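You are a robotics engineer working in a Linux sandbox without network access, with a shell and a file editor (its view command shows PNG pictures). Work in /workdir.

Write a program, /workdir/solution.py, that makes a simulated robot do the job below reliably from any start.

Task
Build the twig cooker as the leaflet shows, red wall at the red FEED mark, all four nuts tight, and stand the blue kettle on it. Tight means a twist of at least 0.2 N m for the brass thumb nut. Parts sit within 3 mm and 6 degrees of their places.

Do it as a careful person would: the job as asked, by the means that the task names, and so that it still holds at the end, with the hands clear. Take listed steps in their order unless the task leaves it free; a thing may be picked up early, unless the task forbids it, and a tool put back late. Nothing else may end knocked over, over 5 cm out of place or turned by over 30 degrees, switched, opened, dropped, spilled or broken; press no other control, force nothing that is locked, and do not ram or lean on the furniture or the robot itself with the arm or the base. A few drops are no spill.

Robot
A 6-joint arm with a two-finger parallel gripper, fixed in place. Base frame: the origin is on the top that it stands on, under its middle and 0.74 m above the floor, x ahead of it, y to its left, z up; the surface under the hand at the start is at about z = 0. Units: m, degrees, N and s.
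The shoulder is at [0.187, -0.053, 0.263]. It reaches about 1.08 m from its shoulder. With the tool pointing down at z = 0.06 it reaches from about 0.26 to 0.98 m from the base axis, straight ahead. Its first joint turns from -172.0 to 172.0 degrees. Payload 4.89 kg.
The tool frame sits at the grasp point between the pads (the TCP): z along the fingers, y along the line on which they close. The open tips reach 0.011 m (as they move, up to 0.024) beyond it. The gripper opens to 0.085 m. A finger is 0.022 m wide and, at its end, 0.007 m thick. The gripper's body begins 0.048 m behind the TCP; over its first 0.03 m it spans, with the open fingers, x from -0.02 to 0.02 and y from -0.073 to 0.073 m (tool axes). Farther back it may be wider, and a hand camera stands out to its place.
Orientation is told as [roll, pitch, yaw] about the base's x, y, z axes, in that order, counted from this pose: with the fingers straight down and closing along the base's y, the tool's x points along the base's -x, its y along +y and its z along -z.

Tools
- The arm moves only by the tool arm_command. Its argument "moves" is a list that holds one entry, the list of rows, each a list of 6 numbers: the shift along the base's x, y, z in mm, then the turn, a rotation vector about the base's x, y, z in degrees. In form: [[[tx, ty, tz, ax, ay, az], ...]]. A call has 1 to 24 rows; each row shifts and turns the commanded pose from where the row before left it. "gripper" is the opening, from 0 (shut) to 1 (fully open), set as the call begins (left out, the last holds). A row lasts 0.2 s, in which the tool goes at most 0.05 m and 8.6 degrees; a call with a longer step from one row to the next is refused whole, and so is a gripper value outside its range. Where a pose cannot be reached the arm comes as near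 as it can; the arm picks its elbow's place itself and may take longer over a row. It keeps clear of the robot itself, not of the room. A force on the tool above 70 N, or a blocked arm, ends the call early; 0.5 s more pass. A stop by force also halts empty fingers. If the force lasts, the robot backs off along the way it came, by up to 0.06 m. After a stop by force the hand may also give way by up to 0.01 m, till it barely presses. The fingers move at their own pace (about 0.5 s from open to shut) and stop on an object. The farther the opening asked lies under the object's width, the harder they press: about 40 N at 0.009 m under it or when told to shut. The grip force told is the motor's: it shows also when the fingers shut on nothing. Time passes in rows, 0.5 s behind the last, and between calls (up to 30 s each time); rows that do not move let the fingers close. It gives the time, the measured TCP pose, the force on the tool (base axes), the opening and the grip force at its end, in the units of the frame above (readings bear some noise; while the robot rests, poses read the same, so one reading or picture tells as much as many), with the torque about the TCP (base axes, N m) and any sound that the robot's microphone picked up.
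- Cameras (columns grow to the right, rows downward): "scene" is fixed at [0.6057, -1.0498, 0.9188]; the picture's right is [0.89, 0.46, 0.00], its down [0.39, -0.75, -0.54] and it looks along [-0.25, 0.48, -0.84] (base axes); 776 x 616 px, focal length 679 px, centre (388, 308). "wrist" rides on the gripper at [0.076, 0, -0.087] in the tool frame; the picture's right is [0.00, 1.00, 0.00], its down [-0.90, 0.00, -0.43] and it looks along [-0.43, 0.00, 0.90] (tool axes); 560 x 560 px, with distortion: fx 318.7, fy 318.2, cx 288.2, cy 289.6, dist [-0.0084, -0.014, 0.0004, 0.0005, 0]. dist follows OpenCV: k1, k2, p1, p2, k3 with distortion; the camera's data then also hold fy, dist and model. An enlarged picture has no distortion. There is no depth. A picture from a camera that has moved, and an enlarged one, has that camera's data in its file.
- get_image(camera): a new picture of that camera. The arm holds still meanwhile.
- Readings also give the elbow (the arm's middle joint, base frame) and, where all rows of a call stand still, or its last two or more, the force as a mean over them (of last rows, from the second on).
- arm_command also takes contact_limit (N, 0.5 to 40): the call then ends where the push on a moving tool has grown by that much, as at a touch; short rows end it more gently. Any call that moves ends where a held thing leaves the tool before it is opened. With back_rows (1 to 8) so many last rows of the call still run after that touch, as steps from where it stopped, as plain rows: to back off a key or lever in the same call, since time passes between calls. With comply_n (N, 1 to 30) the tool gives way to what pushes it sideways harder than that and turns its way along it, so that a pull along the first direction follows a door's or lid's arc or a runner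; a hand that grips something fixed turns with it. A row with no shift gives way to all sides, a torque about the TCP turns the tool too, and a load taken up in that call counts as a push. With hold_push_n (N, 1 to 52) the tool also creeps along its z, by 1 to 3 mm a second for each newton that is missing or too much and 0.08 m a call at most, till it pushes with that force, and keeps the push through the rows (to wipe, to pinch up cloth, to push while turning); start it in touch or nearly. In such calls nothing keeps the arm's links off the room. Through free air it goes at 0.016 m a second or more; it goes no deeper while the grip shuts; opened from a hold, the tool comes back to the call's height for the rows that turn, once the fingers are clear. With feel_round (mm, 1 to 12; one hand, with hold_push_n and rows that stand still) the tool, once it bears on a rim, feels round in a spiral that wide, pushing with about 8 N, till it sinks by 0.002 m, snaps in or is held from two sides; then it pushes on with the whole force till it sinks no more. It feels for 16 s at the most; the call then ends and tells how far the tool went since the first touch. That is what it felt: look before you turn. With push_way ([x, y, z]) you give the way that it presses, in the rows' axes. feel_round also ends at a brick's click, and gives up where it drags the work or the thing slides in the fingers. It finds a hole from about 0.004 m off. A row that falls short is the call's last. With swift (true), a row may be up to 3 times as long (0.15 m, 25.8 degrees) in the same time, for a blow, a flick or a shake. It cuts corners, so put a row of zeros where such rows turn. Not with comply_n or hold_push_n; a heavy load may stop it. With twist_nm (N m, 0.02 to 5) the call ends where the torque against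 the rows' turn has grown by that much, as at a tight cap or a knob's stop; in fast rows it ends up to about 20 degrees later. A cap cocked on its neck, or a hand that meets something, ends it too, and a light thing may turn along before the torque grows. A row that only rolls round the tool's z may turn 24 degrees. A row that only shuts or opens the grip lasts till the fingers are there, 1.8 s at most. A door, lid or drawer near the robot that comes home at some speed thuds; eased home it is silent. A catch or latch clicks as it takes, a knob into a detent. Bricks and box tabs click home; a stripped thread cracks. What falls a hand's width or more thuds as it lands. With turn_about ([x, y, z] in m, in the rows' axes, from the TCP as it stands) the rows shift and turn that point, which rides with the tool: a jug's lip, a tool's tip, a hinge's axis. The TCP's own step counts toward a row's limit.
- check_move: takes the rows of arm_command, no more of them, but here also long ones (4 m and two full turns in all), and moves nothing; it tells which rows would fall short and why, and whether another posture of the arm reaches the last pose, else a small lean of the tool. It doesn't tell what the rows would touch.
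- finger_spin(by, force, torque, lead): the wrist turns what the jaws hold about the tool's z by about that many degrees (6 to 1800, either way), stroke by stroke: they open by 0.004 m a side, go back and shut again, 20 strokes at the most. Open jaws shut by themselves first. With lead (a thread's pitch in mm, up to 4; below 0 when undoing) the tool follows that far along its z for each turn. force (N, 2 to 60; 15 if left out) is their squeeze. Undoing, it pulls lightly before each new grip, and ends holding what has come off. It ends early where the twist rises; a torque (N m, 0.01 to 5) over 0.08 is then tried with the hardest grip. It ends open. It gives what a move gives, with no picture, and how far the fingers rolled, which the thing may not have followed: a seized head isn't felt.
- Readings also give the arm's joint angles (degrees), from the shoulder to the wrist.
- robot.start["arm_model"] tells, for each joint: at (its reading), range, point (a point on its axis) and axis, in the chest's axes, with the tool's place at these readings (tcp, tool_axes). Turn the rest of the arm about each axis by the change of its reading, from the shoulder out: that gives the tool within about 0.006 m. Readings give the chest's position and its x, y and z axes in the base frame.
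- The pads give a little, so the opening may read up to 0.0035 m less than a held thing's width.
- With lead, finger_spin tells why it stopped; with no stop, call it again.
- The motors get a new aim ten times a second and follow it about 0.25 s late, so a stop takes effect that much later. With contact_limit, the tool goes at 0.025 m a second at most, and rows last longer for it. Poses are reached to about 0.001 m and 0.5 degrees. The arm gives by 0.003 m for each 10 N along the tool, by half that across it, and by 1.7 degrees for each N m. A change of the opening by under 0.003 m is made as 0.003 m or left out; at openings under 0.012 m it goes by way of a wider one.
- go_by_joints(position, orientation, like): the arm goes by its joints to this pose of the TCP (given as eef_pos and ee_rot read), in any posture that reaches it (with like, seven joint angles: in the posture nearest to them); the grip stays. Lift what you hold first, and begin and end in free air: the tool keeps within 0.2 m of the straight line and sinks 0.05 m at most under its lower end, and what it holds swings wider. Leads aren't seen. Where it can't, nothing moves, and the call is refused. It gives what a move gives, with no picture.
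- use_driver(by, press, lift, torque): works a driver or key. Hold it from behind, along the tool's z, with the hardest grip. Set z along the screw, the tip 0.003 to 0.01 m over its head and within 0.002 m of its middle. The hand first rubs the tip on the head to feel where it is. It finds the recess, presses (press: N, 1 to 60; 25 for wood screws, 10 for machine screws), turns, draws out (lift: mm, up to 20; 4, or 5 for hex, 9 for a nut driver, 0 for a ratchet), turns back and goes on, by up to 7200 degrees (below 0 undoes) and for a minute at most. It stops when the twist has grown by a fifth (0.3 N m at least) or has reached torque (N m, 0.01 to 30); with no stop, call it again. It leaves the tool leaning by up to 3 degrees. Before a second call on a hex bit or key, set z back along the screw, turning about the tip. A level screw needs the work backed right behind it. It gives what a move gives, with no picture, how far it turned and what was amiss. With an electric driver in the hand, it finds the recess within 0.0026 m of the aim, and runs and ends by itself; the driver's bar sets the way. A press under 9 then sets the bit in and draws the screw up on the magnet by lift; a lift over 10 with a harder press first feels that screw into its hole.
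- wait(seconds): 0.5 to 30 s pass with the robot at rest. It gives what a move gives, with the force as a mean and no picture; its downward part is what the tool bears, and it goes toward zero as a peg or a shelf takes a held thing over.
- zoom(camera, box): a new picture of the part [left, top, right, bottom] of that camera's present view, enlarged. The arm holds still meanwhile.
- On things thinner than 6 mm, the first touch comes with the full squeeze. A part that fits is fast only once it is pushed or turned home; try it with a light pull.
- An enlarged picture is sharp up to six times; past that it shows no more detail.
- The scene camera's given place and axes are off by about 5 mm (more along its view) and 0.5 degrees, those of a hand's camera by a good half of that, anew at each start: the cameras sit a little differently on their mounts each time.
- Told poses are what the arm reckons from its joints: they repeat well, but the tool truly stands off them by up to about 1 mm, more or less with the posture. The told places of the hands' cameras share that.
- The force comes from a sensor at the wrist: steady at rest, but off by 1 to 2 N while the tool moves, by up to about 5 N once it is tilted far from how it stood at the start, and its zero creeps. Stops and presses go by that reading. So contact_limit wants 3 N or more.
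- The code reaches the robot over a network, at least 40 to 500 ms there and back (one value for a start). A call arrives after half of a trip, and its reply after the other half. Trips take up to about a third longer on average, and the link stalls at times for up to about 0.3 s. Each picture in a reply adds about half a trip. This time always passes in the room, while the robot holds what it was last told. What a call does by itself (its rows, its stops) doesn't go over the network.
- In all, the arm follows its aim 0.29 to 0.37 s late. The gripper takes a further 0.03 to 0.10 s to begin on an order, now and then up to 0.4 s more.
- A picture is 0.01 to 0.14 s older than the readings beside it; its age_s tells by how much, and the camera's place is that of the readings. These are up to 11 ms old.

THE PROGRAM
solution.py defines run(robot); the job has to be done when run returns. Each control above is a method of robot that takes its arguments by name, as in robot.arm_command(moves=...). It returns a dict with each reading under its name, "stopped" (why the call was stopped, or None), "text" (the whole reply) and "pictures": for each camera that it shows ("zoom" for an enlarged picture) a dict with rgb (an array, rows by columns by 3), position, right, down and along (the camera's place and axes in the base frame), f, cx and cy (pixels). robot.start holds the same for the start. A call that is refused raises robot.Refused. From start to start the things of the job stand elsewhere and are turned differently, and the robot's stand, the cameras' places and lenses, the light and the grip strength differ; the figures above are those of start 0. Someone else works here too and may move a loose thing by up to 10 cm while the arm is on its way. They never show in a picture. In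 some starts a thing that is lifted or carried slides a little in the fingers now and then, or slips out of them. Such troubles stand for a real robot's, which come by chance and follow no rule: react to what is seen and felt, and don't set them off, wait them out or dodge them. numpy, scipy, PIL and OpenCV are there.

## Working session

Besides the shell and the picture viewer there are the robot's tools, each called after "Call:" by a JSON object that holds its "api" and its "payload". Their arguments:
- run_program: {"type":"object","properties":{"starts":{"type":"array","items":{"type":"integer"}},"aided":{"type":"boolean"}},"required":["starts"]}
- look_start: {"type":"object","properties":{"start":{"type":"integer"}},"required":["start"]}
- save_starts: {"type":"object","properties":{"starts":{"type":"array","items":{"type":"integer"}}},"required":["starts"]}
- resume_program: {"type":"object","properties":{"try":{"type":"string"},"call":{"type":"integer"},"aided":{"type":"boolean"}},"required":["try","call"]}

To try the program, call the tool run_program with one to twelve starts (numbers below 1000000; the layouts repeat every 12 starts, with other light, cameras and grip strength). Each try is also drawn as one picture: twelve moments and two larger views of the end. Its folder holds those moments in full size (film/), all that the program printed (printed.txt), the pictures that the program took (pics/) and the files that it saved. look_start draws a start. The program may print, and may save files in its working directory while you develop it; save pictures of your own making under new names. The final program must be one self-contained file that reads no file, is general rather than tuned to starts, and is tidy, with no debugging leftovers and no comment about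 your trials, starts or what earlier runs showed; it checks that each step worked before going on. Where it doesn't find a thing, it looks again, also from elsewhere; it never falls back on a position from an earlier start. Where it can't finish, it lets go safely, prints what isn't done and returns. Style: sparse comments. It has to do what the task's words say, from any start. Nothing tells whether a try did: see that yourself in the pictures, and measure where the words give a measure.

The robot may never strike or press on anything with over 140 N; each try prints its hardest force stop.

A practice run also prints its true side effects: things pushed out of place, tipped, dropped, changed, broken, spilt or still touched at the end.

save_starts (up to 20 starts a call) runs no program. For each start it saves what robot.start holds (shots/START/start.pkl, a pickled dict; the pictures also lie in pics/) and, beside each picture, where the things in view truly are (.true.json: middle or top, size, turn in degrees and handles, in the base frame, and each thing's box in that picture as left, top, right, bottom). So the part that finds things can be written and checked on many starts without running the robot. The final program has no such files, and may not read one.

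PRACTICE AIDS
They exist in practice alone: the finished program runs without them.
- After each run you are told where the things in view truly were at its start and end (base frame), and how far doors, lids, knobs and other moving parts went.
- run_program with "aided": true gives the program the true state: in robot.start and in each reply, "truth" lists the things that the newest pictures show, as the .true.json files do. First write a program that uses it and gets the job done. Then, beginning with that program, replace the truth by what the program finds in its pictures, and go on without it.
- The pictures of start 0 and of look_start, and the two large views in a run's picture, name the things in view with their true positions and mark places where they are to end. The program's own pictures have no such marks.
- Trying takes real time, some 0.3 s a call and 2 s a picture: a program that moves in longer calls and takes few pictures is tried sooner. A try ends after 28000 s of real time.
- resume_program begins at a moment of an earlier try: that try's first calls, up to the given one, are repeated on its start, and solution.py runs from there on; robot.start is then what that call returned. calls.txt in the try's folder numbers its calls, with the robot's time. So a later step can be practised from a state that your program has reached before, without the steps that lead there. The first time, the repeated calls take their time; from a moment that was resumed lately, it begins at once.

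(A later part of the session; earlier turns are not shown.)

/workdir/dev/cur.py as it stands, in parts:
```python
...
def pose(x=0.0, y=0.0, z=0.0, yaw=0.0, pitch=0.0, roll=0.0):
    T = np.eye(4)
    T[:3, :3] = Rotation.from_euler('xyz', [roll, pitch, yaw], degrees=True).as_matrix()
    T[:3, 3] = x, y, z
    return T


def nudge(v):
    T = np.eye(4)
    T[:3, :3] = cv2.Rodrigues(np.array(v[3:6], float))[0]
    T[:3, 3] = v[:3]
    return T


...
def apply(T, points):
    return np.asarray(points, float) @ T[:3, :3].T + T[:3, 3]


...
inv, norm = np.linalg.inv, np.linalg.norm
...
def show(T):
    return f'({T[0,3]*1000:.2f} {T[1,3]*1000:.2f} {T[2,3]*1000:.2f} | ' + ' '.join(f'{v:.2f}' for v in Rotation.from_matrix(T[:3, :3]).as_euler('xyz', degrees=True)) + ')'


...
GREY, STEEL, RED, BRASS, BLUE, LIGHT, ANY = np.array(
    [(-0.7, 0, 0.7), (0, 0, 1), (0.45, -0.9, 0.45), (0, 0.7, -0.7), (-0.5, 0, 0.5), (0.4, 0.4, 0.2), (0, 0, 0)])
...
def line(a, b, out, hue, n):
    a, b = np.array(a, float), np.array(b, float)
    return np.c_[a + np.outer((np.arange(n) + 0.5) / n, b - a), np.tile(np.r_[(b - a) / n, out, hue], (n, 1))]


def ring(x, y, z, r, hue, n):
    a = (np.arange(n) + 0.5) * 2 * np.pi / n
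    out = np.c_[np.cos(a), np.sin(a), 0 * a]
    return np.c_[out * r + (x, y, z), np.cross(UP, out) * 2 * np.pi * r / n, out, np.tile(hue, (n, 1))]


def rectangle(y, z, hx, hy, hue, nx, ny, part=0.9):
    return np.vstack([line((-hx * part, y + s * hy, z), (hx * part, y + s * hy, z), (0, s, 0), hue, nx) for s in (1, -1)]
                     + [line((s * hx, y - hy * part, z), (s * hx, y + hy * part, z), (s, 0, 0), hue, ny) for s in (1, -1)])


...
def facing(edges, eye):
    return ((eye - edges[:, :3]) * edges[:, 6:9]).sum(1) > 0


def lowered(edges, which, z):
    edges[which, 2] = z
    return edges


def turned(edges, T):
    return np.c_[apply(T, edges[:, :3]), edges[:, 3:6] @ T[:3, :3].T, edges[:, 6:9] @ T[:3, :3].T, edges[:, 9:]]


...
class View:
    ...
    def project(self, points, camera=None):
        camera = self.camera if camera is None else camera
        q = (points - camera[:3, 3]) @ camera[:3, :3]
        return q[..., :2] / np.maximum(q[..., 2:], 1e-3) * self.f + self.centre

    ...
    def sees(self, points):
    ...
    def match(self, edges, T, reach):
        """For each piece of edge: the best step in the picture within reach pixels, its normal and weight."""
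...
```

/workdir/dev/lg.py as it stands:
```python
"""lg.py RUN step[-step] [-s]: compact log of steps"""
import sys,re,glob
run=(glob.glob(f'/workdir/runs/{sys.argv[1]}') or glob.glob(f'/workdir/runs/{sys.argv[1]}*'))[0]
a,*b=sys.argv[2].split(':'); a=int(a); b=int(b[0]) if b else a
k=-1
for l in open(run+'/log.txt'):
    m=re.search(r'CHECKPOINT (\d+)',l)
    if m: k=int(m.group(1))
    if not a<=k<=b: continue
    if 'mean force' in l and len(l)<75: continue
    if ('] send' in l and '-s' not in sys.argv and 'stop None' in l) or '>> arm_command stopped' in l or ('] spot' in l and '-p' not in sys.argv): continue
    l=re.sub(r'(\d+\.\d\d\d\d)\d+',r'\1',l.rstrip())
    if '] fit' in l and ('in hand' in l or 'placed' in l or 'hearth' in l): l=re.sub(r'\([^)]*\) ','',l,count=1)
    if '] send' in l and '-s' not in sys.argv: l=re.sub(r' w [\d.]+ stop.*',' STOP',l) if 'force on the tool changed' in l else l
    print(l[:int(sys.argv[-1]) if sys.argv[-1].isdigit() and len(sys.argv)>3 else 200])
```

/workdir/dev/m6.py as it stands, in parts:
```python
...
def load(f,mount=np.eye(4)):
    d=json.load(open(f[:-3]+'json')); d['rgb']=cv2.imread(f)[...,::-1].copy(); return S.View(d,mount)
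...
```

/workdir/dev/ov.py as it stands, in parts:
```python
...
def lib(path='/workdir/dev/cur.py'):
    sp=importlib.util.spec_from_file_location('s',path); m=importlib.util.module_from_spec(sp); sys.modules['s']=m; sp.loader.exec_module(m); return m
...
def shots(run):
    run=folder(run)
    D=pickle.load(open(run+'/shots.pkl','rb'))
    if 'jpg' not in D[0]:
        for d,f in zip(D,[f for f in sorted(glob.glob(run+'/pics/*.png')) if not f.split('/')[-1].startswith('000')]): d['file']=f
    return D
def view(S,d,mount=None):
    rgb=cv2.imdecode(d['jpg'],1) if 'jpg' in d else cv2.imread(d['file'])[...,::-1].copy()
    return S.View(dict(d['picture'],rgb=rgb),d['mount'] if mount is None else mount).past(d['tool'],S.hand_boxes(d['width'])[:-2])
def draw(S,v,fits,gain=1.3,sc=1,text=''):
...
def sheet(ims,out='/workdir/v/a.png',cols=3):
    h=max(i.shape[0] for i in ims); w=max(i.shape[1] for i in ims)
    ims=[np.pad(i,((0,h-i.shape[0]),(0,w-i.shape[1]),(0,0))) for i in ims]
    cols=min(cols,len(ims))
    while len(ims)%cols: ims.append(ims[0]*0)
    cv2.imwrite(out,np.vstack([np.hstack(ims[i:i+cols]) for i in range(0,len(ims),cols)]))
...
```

View /workdir/v/a.png

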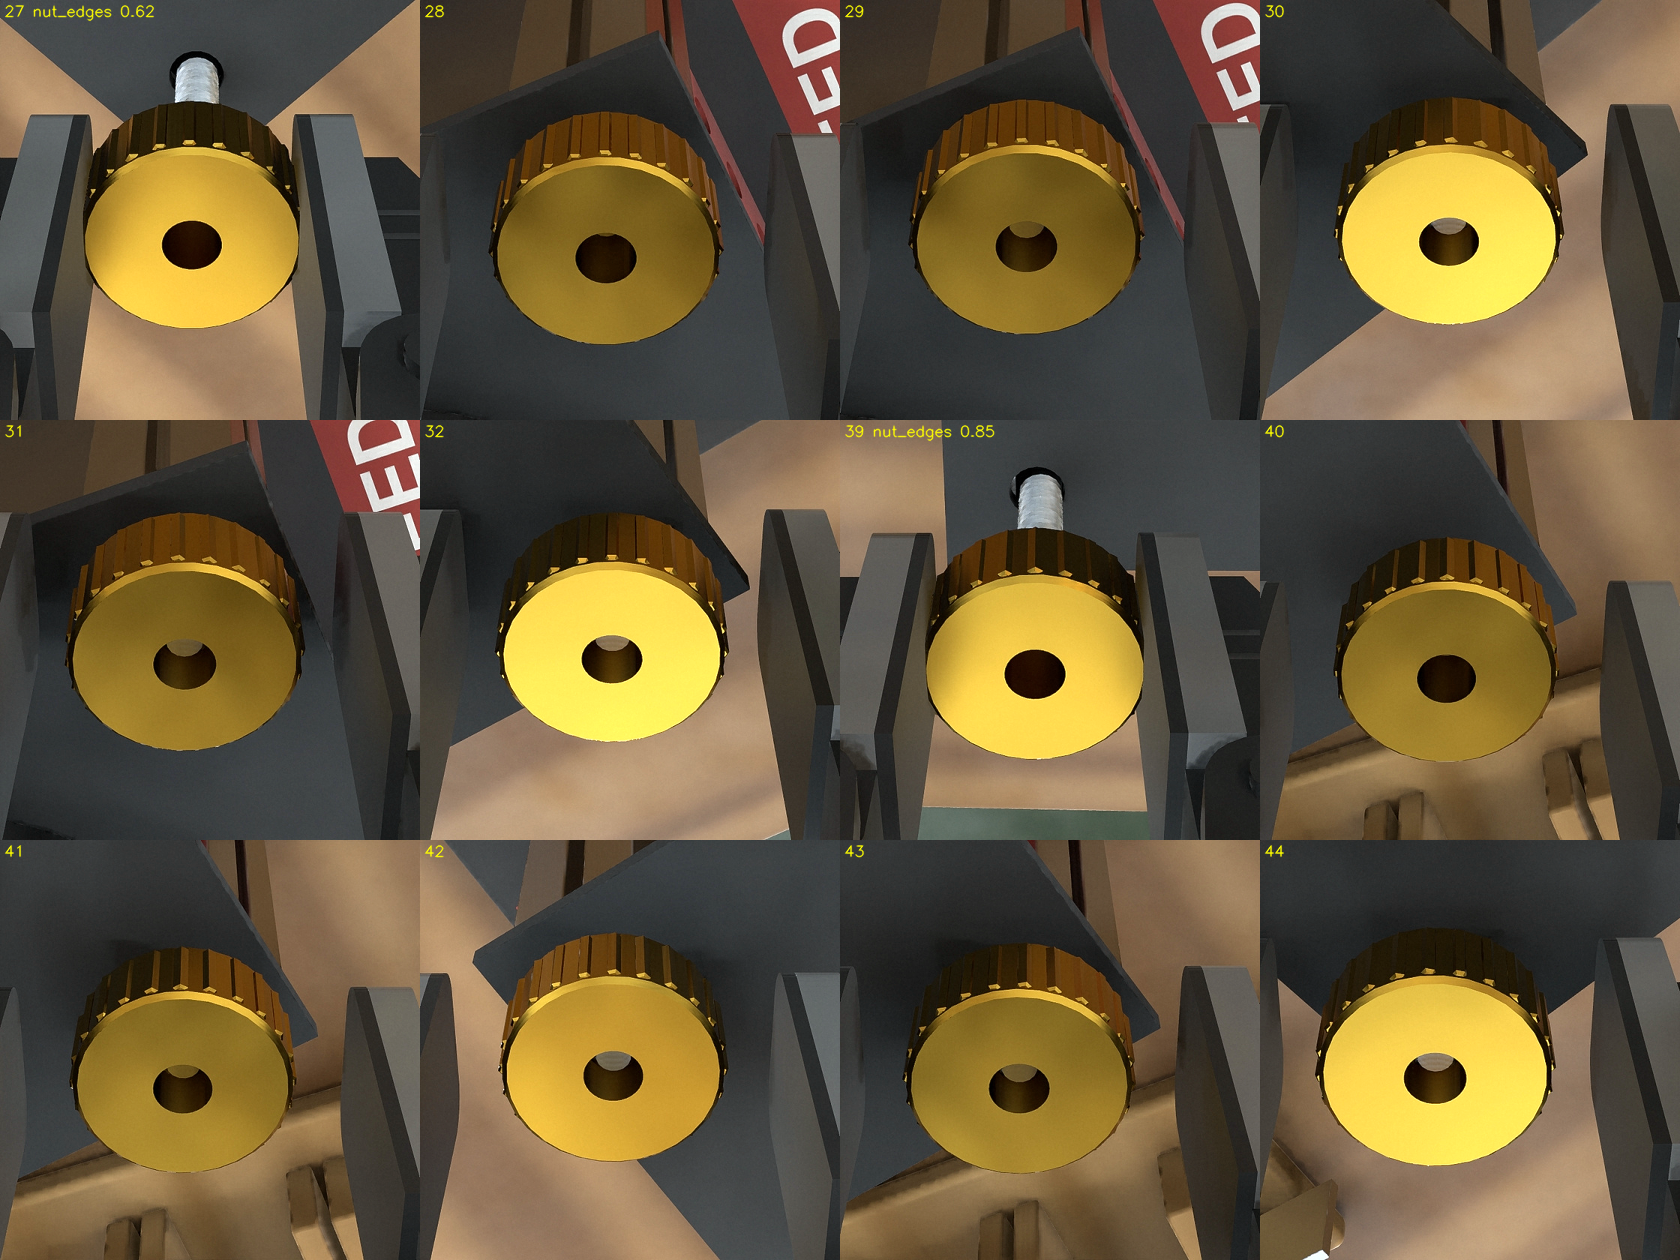

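```bash
cd /workdir && python dev/lg.py 009_start15 4:5 170; python dev/lg.py 009_start15 10 170; python - <<'E'
import pickle
s=pickle.load(open('shots/0/start.pkl','rb'))
print([(j['range']) for j in s['arm_model']['joints']] if isinstance(s['arm_model'],dict) and 'joints' in s['arm_model'] else s['arm_model'])
print([k for k in s]); print(s['text'][-600:])
E
```

```text
[123 226s] CHECKPOINT 4
[123 226s] plan ash pan 7.6 (39.60 39.60 31.00 | 180.00 0.00 135.00) (0.00 0.00 12.00 | 0.00 0.00 -30.00) (6.4283, 0.6794, 5.1370) (2.2366, 0.4187, 30.7179) 0.0220 0.0042
[125 231s] fit pan_edges (820.38 164.73 0.36 | 0.00 0.00 46.29) 1.0 shot 38
[128 236s] fit pan_edges (821.13 164.78 0.69 | 0.00 -0.00 46.29) 1.0 shot 39
[129 238s] hold vs nominal (-0.68 0.55 -0.79 | 0.10 0.00 0.11)
[131 240s] fit pan_edges 0.96 shot 40 in hand (0.00 -0.68 -1.12 | -0.66 0.62 -0.00)
[135 247s] fit hearth 0.7 shot 41 (0.17 -0.10 0.03 | -0.00 0.00 0.01)
[136 247s] fit pan_edges 0.23 shot 42 in hand (0.07 -0.02 -0.20 | 0.24 0.20 0.00)
[137 249s] lined up 1 [-0.2797  0.1273 -0.499 ] [0.0461 0.113  0.0187]
[138 249s] fit pan_edges 0.15 shot 43 in hand (0.10 -0.02 -0.18 | 0.19 0.21 0.00)
[139 252s] bottom (0.46 -0.09 12.80 | -0.08 -0.10 -30.02)
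[140 254s] send 13 {'contact_limit': 6} [0.573  0.1543 0.0425] F [0.2 0.3 1.1] M [0.01, 0.01, 0.02] STOP
[140 254s] bottom (0.54 -0.39 10.60 | -0.15 -0.02 -30.02)
[143 257s] fit pan_edges 0.04 shot 44 placed (0.06 -4.59 15.05 | -0.00 -0.00 -30.00)
[143 257s] CHECKPOINT 5
[143 257s] plan grate 0.22 (0.00 0.00 37.00 | 180.00 0.00 165.00) (0.00 0.00 30.00 | 0.00 0.00 0.00) (13.7740, 0.7682, 8.8901) (-3.4573, 0.3814, -34.9760) 0.0587 0.0095
[145 261s] fit grate_edges (871.35 337.02 0.44 | -0.00 -0.00 19.83) 0.97 shot 45
[148 266s] fit grate_edges (871.50 336.99 0.59 | -0.00 0.00 19.83) 0.95 shot 46
[149 268s] hold vs nominal (-0.29 -0.23 0.51 | -0.10 -0.10 0.27)
[151 270s] fit grate_edges 0.95 shot 47 in hand (-0.38 -0.30 0.40 | -0.10 -0.07 0.31)
[155 278s] fit hearth 0.84 shot 48 (0.47 -0.30 -0.05 | 0.00 0.00 0.00)
[156 278s] fit grate_edges 0.96 shot 49 in hand (-0.38 -0.15 0.09 | -0.14 -0.02 0.31)
[159 284s] lined up 3 [-0.1     0.1542  0.101 ] [-0.0541  0.1102 -0.2813]
[160 284s] fit grate_edges 0.96 shot 50 in hand (-0.13 0.02 0.55 | -0.23 0.01 0.29)
[161 288s] bottom (0.02 -0.37 30.00 | -0.11 0.01 0.28)
[162 290s] send 12 {'contact_limit': 6} [0.5458 0.1048 0.068 ] F [-0.6  0.4 -1.3] M [-0.04, -0.07, 0.03] STOP
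[162 290s] bottom (0.10 -0.18 30.00 | -0.04 -0.11 0.28)
[165 293s] fit grate_edges 1.0 shot 51 placed (0.18 -0.29 29.32 | 0.00 0.00 -0.11)
[263 463s] CHECKPOINT 10
[263 463s] plan top plate 0.08 (30.97 30.97 29.00 | 180.00 0.00 135.00) (0.00 0.00 112.00 | 0.00 0.00 0.00) (18.9103, 0.5767, 16.0406) (1.7280, 0.4073, 0.2093) 0.0298 0.0
[265 467s] fit plate_edges (659.39 302.75 1.24 | -0.00 -0.00 47.91) 1.0 shot 80
[268 472s] fit plate_edges (659.57 302.65 1.35 | -0.00 -0.00 47.90) 0.82 shot 81
[269 474s] hold vs nominal (0.24 0.00 0.05 | -0.10 0.10 -0.00)
[271 476s] fit plate_edges 0.92 shot 82 in hand (0.80 -0.40 -0.00 | -1.02 -0.23 -0.06)
[275 482s] fit hearth 1.0 shot 83 (-0.00 0.21 0.00 | -0.00 -0.00 0.03)
[276 482s] fit plate_edges 0.56 shot 84 in hand (0.16 0.02 0.11 | -1.13 0.52 0.02)
[280 489s] lined up 4 [-0.0805  0.2279 -0.1754] [0.0984 0.0277 0.1187]
[281 489s] fit plate_edges 0.52 shot 85 in hand (0.33 -0.19 0.21 | -1.22 0.39 0.05)
[282 494s] bottom (-0.29 -0.46 120.28 | -0.16 -0.02 -0.12)
[284 498s] send 17 {'contact_limit': 6} [0.5446 0.1489 0.1426] F [ 0.   0.1 -1.4] M [0.02, 0.05, 0.0] STOP
[284 498s] bottom (0.08 0.03 112.83 | -0.30 0.12 -0.12)
[287 500s] fit plate_edges 0.68 shot 86 placed (-0.36 0.65 112.05 | -0.00 -0.00 -0.12)
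{'at': [-112.65, 12.14, 0.0, 91.66, 103.83, 89.99, -112.69], 'range': [[-170.0, 170.0], [-95.0, 112.0], [0.0, 0.0], [2.0, 164.0], [-66.0, 273.0], [-170.0, 170.0], [-175.0, 175.0]], 'point': [[0.06, 0.0, 0.0], [0.1874, -0.0531, 0.0], [0.1874, -0.0531, 0.0], [0.032, -0.0852, 0.4155], [-0.1146, -0.4365, 0.322], [0.0026, -0.4854, 0.322], [-0.0359, -0.5778, 0.2221]], 'axis': [[0.0, 0.0, 1.0], [0.9229, -0.3851, 0.0], [0.0, 0.0, 0.0], [0.9229, -0.3851, 0.0], [-0.9229, 0.3851, 0.0], [0.3852, 0.9229, -0.0005], [0.0, -0.0005, -1.0]], 'slides': [False, False, False, False, False, False, False], 'tcp': [-0.0359, -0.5778, 0.08], 'tool_axes': [[-1.0, -0.0007, 0.0], [-0.0007, 1.0, -0.0005], [0.0, -0.0005, -1.0]]}
['stopped', 'text', 'time_s', 'eef_pos', 'ee_rot', 'wrist_force', 'torque', 'grip_width', 'gripper_force', 'joint angles', 'elbow', 'chest position', 'chest axes', 'pictures', 'arm_model']
time_s: 0.0
eef_pos: [-0.0358, -0.5777, 0.3429]
ee_rot: [0.0, 0.0, 0.0]
wrist_force: [0.0, 0.0, 0.0]
torque: [0.0, 0.0, 0.0]
grip_width: 0.0852
gripper_force: 0.1
joint angles: [-112.7, 12.1, 0.0, 91.7, 103.8, 90.0, -112.7]
elbow: [0.0321, -0.0849, 0.6789]
chest position: [-0.0001, 0.0, 0.2631]
chest axes: [[1.0, 0.0, 0.0], [0.0, 1.0, 0.0], [0.0, 0.0, 1.0]]
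```

```bash
cd /workdir && python dev/ov.py 009_start15 39 42 44 49 84 86 -n
```

```text
(no output)
```

View /workdir/v/a.png

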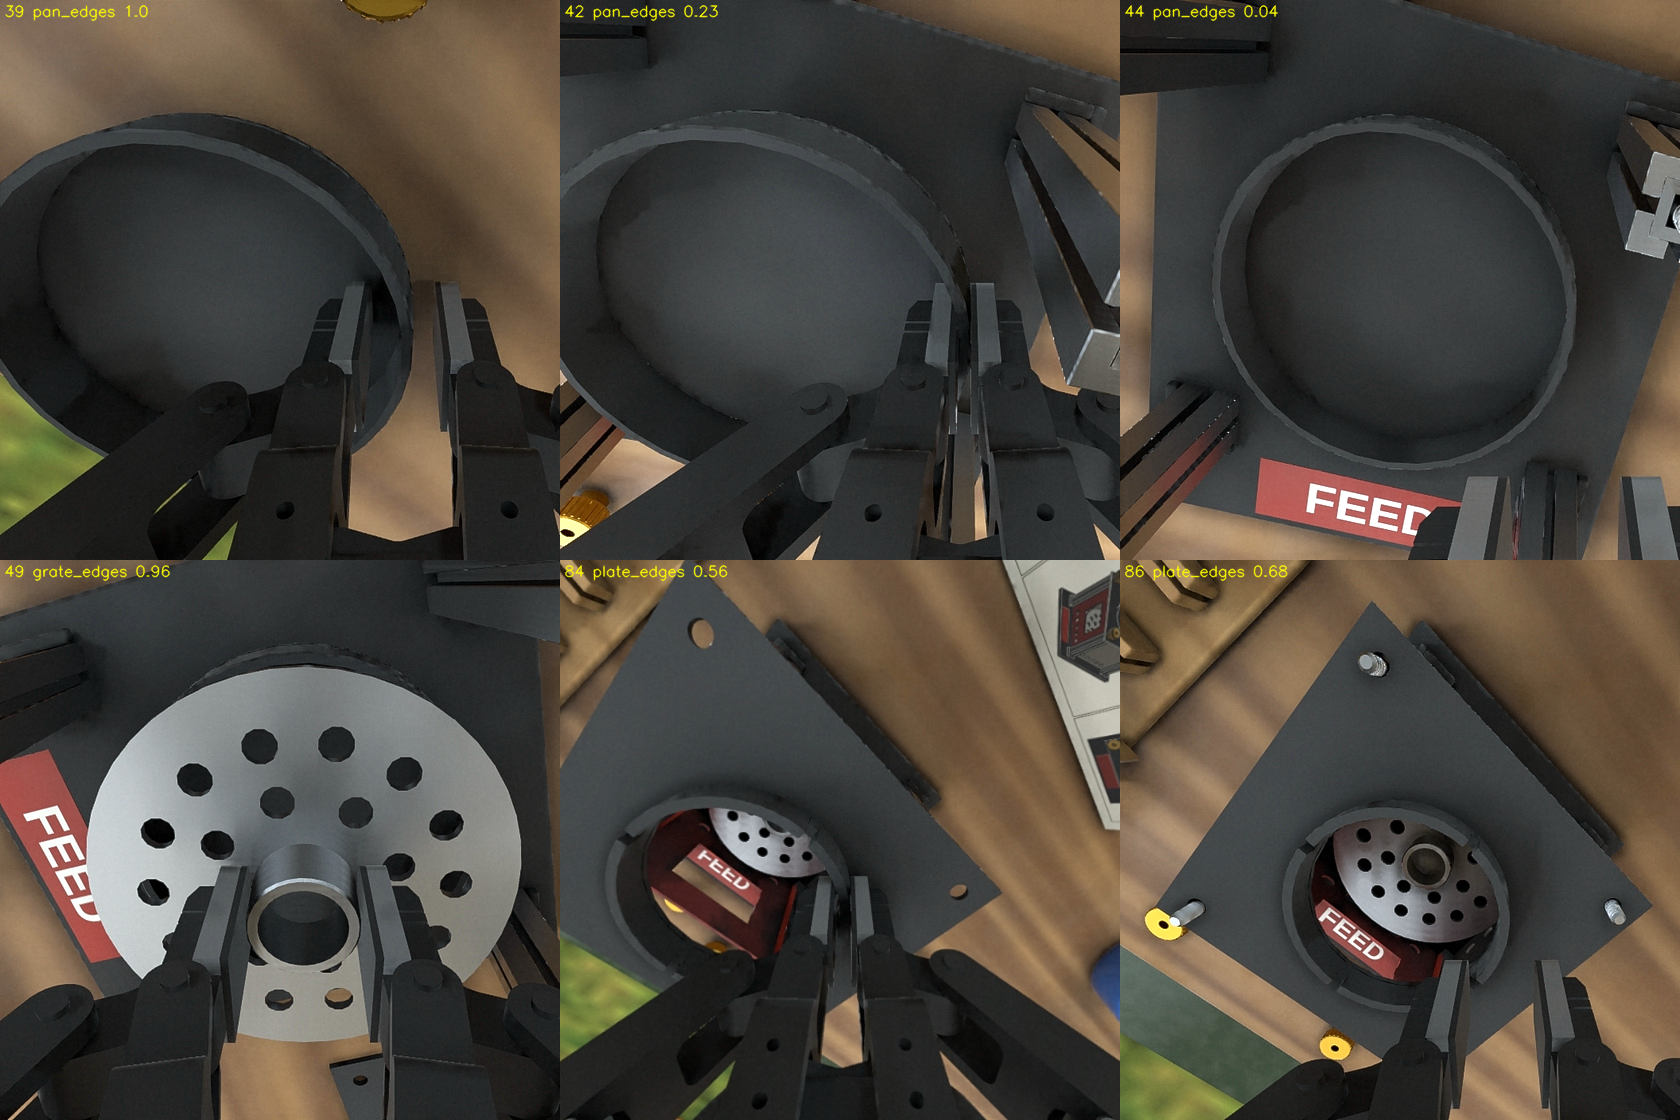

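```bash
cd /workdir && cat > dev/m7.py <<'E'
import sys; sys.path.insert(0,'/workdir/dev')
from ov import *
from scipy.optimize import least_squares
S=lib(); ring,line,rectangle,facing,lowered=S.ring,S.line,S.rectangle,S.facing,S.lowered
def bundle(model,p0,items,spread=(0.002,0.002,0.002,1,1,1),rounds=6,fixed=(),verbose=True):
    """items: (view,T). Fit shape params + per-item pose"""
    p=np.array(p0,float); n=len(p); sp=np.r_[spread[:3],np.radians(spread[3:])]
    X=np.zeros((len(items),6))
    for k in (1,0.6,0.4,0.25,0.15,0.15)[-rounds:]:
        F=[]
        for (vs,T),x in zip(items,X):
            at=T@S.nudge(x*sp); f=[]
            for v in vs:
                eye=S.apply(S.inv(at),v.camera[:3,3]); E=model(eye,p); m=v.sees(S.apply(at,E[:,:3]))
                px=v.f/np.linalg.norm(at[:3,3]-v.camera[:3,3])
                f.append((v,eye,m,*v.match(E[m],at,max(2,0.002*k*px))))
            F.append(f)
        def res(z,raw=False):
            p=z[:n]/1000; X=z[n:].reshape(-1,6); r=[]
            for (vs,T),x,f in zip(items,X,F):
                at=T@S.nudge(x*sp)
                for v,eye,m,uv,nr,w in f:
                    d=((v.project(S.apply(at,model(eye,p)[m,:3]))-uv)*nr).sum(1)
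                    r.append((d,w) if raw else d*np.sqrt(w))
            return r if raw else np.concatenate(r+[X.ravel(),(z[:n]-np.array(p0)*1000)*0.5])
        z=least_squares(res,np.r_[p*1000,X.ravel()],loss='cauchy',max_nfev=6).x; p=z[:n]/1000; X=z[n:].reshape(-1,6)
    if verbose: print('p',(p*1000).round(2),'share',[round(float(np.mean((abs(d)<1.5)&(w>.2))),2) for d,w in res(z,True)])
    return p,[T@S.nudge(x*sp) for (vs,T),x in zip(items,X)]
def items(run,name,lo=0,hi=999):
    D=shots(run); return [([view(S,d)],T) for d in D[lo:hi+1] for m,T,_ in d['fits'] if m==name]
if __name__=='__main__':
    L=S.LIGHT*2
    def pan(eye,p): return np.vstack([ring(0,0,0.024,p[0],L,40),ring(0,0,0.024,p[1],-L,40)])
    it=[]
    for r in ('009_start15','009_start6'):
        i=items(r,'pan_edges'); D=shots(r)
        H=[T for d in D for m,T,_ in d['fits'] if m=='hearth'][0]
        it+=i[3:5]+[(i[5][0],H@S.pose(z=0.012))]
    p,Ts=bundle(pan,[0.0577,0.0547],it)
    ims=[draw(S,vs[0],[(lambda e:pan(e,p),T)],gain=2.2) for (vs,_),T in zip(it,Ts)]
    for (vs,T0),T in zip(it,Ts): print(S.show(S.inv(T0)@T))
    sheet(ims)
E
python dev/m7.py
```

```text
p [57.71 54.72] share [0.77, 0.93, 0.99, 0.76, 0.71, 0.96]
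(-0.45 -0.24 0.33 | 0.22 -0.52 -0.00)
(0.31 0.44 1.30 | 0.76 -1.31 -0.01)
(-0.55 -0.10 -0.51 | -0.25 -0.25 0.00)
(0.35 -0.77 0.46 | -0.19 0.21 0.00)
(0.40 -0.88 0.61 | 0.00 -0.08 0.00)
(0.18 -1.04 -0.98 | 0.18 -0.11 -0.00)
```

View /workdir/v/a.png

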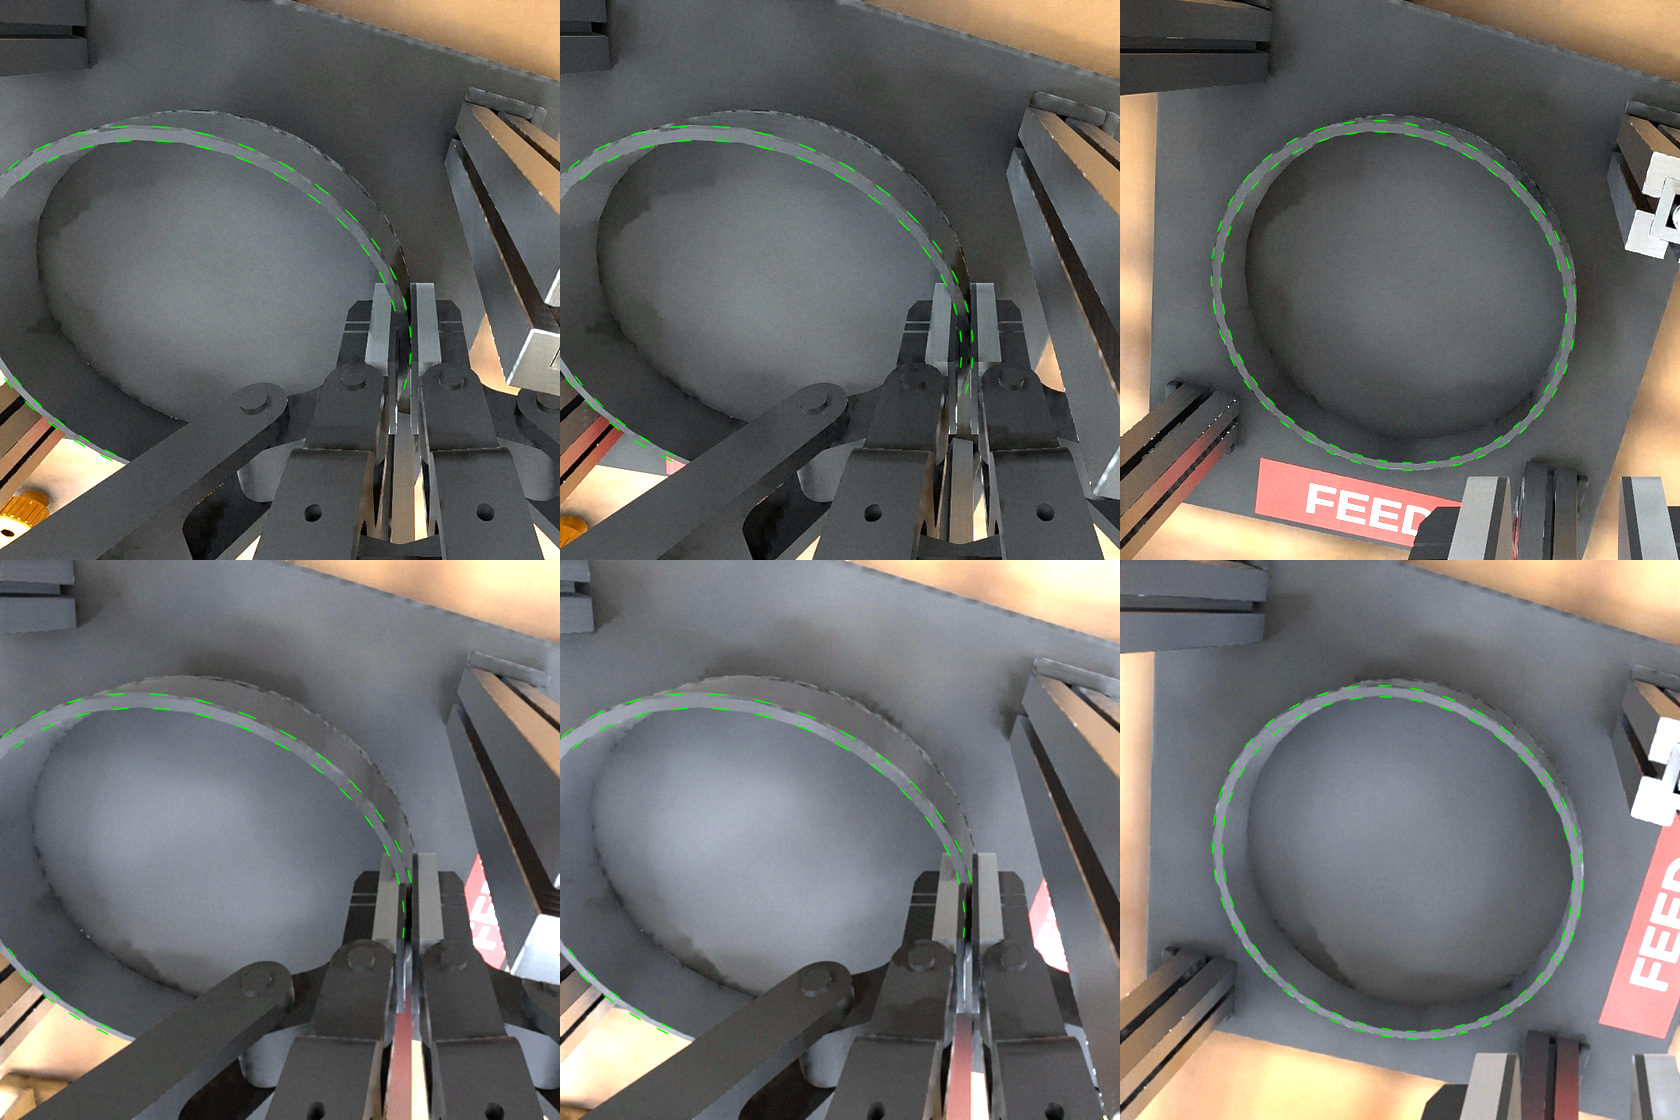

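```bash
cd /workdir && cat > dev/m8.py <<'E'
from m7 import *
L=S.LIGHT*2; GREY=S.GREY
def plate(eye,p):
    rim=rectangle(0,p[0],p[1],p[1],GREY,14,14); rim=lowered(rim,facing(rim,eye),0)
    outer,inner=ring(0,0,p[2],p[3],L,32),ring(0,0,p[2],p[4],-L,32)
    inner[facing(inner,eye),9:]=0
    holes=[ring(x,y,p[0],p[5],S.ANY,8) for x,y in S.RODS]
    notch=[S.turned(line((0.0425,s*p[6],p[2]),(0.0455,s*p[6],p[2]),(0,-s,0),L,1),S.pose(yaw=a)) for s in (1,-1) for a in (0,90,180,270)]
    return np.vstack([rim,outer,inner]+holes+notch)
it=[]
for r in ('009_start15','009_start6','009_start12'):
    it+=items(r,'plate_edges')[1:]
p,Ts=bundle(plate,[0.0022,0.0781,0.019,0.046,0.0417,0.0038,0.002],it)
ims=[draw(S,vs[0],[(lambda e:plate(e,p),T)],gain=2) for (vs,_),T in zip(it,Ts)]
for (vs,T0),T in zip(it,Ts): print(S.show(S.inv(T0)@T))
def nut(eye,p):
    top=ring(0,0,0.018,p[0],S.BRASS,24); 
    f=facing(top,eye); near=ring(0,0,0.018,p[2],S.ANY,24)
    return np.vstack([np.where(f[:,None],near,top),ring(0,0,0.018,p[1],-S.BRASS,12)])
it2=items('010','nut_edges')
p2,Ts=bundle(nut,[0.012,0.0032,0.0113],it2,(0.002,0.002,0.001,.3,.3,1))
ims=ims[1:5]+[draw(S,vs[0],[(lambda e:nut(e,p2),T)],gain=1) for (vs,_),T in zip(it2,Ts)][:6]
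ims=ims[:1]+ims[2:4]+[ims[4],ims[7],ims[9]]
sheet(ims)
E
cd dev; python m8.py
```

```text
p [ 2.65 77.95 18.59 45.85 41.96  3.76  2.23] share [0.98, 0.97, 0.83, 0.8, 0.86, 0.98, 0.97, 0.83, 0.85, 0.84, 0.96, 0.91, 0.84, 0.86, 0.83]
(0.03 0.06 -0.16 | 0.04 0.06 -0.00)
(0.23 0.06 -0.15 | 0.17 0.29 -0.02)
(-0.17 0.12 -0.02 | -0.29 -0.19 0.00)
(-0.11 0.09 0.01 | -0.31 -0.16 0.04)
(-0.00 0.03 -0.08 | 0.11 -0.06 -0.05)
(0.06 0.05 0.11 | -0.03 -0.09 0.10)
(0.05 0.19 -0.05 | -0.41 -0.13 0.15)
(0.05 -0.17 -0.15 | 0.08 0.01 0.10)
(0.05 -0.16 -0.08 | 0.04 0.18 0.07)
(-0.00 -0.05 -0.12 | 0.00 -0.01 0.03)
(0.06 0.00 -0.15 | 0.07 0.05 -0.03)
(0.15 -0.23 0.64 | -0.37 -0.49 -0.06)
(0.14 0.01 -0.13 | 0.00 0.02 -0.03)
(0.14 -0.00 -0.20 | 0.04 -0.02 0.00)
(0.42 -0.50 0.13 | 1.14 -0.07 -0.11)
p [11.96  3.33 11.96] share [1.0, 1.0, 1.0, 1.0, 1.0, 0.67, 0.81, 1.0, 1.0, 1.0, 1.0, 0.67, 0.97, 1.0, 0.97, 1.0, 0.97, 1.0, 0.94, 1.0, 1.0, 1.0, 1.0, 1.0]
```

View /workdir/v/a.png

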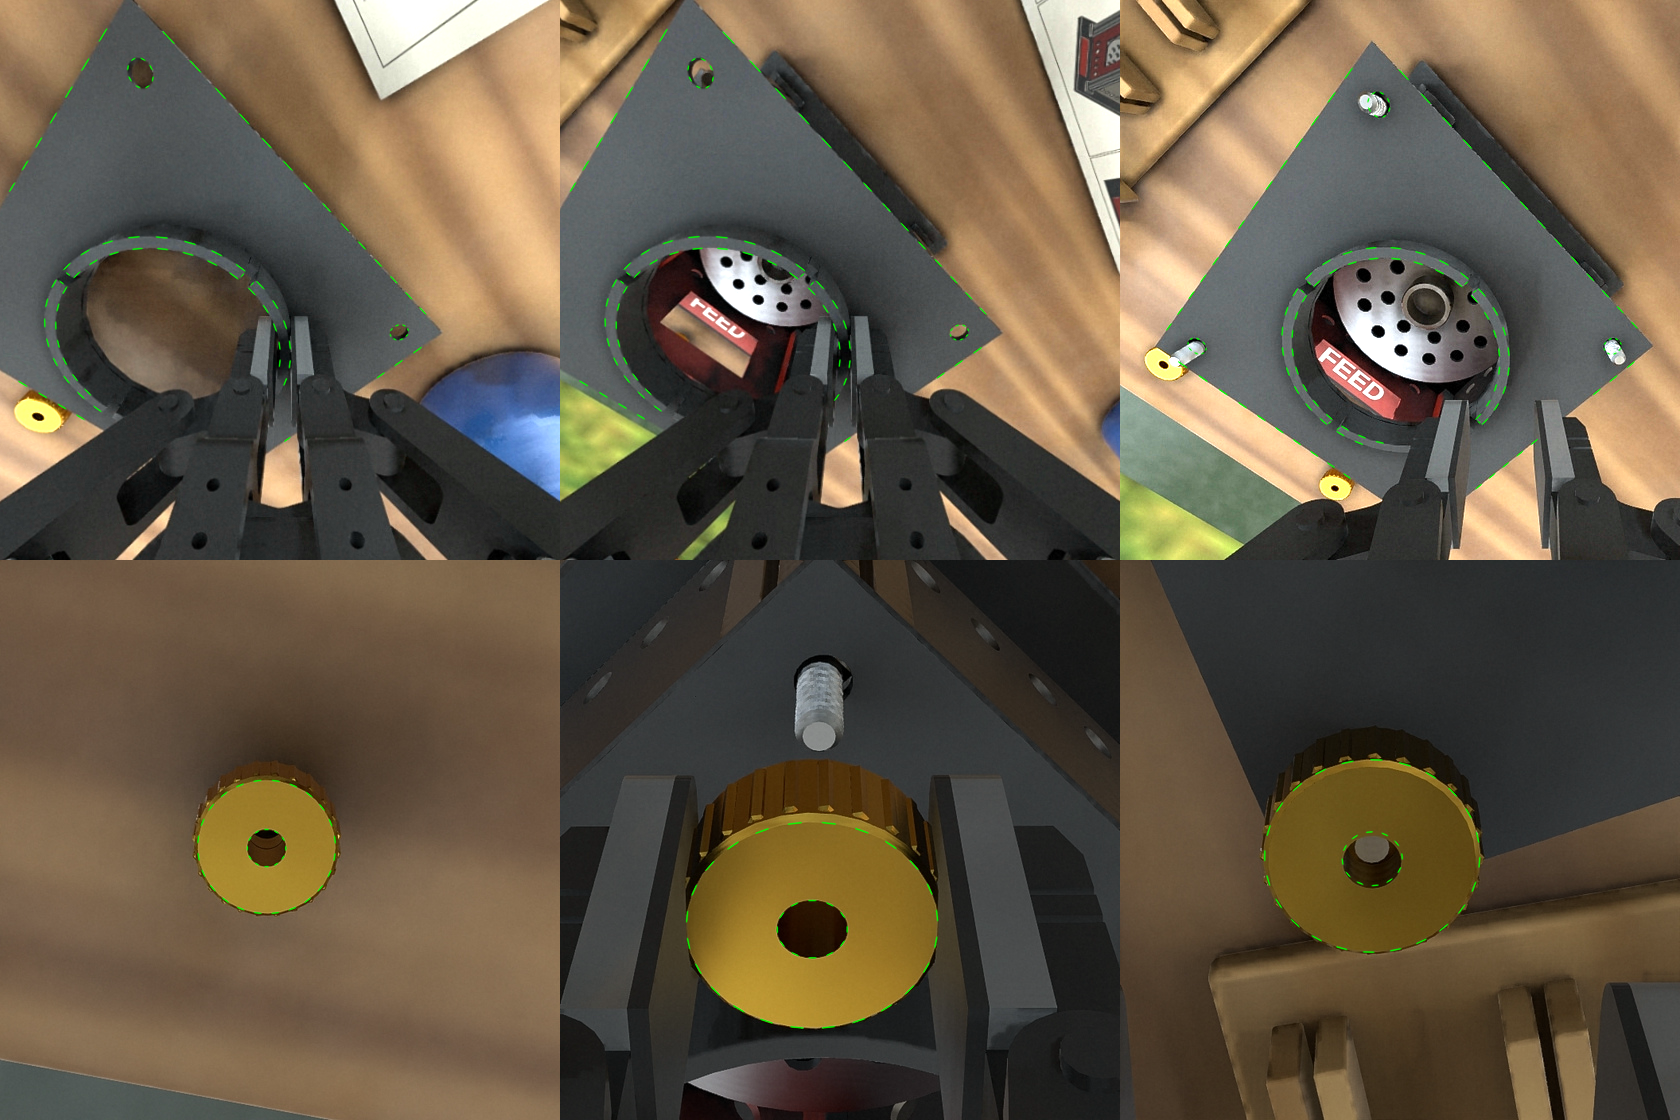

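```bash
cd /workdir && python dev/lg.py 009_start15 9 170 | grep fit; python dev/ov.py 010 60 62 64 66 009_start15 77 79
```

```text
[237 419s] fit feed_wall_edges (419.17 -70.59 10.77 | -0.00 -0.00 36.87) 1.0 shot 73
[240 423s] fit feed_wall_edges (419.26 -70.38 10.88 | -0.00 -0.00 36.76) 1.0 shot 74
[243 427s] fit feed_wall_edges 0.92 shot 75 in hand (-0.45 -0.10 -0.36 | -0.03 0.39 -0.07)
[247 433s] fit hearth 0.87 shot 76 (0.02 -0.34 -0.02 | 0.00 0.00 0.00)
[248 433s] fit feed_wall_edges 0.92 shot 77 in hand (0.05 -0.09 -0.56 | -0.02 0.65 -0.08)
[257 447s] fit feed_wall_edges 0.89 shot 78 in hand (-0.10 0.05 -0.99 | 0.01 0.92 -0.08)
[263 463s] fit feed_wall_edges 1.0 shot 79 placed (-0.41 -63.90 13.39 | -0.00 -0.00 0.04)
```

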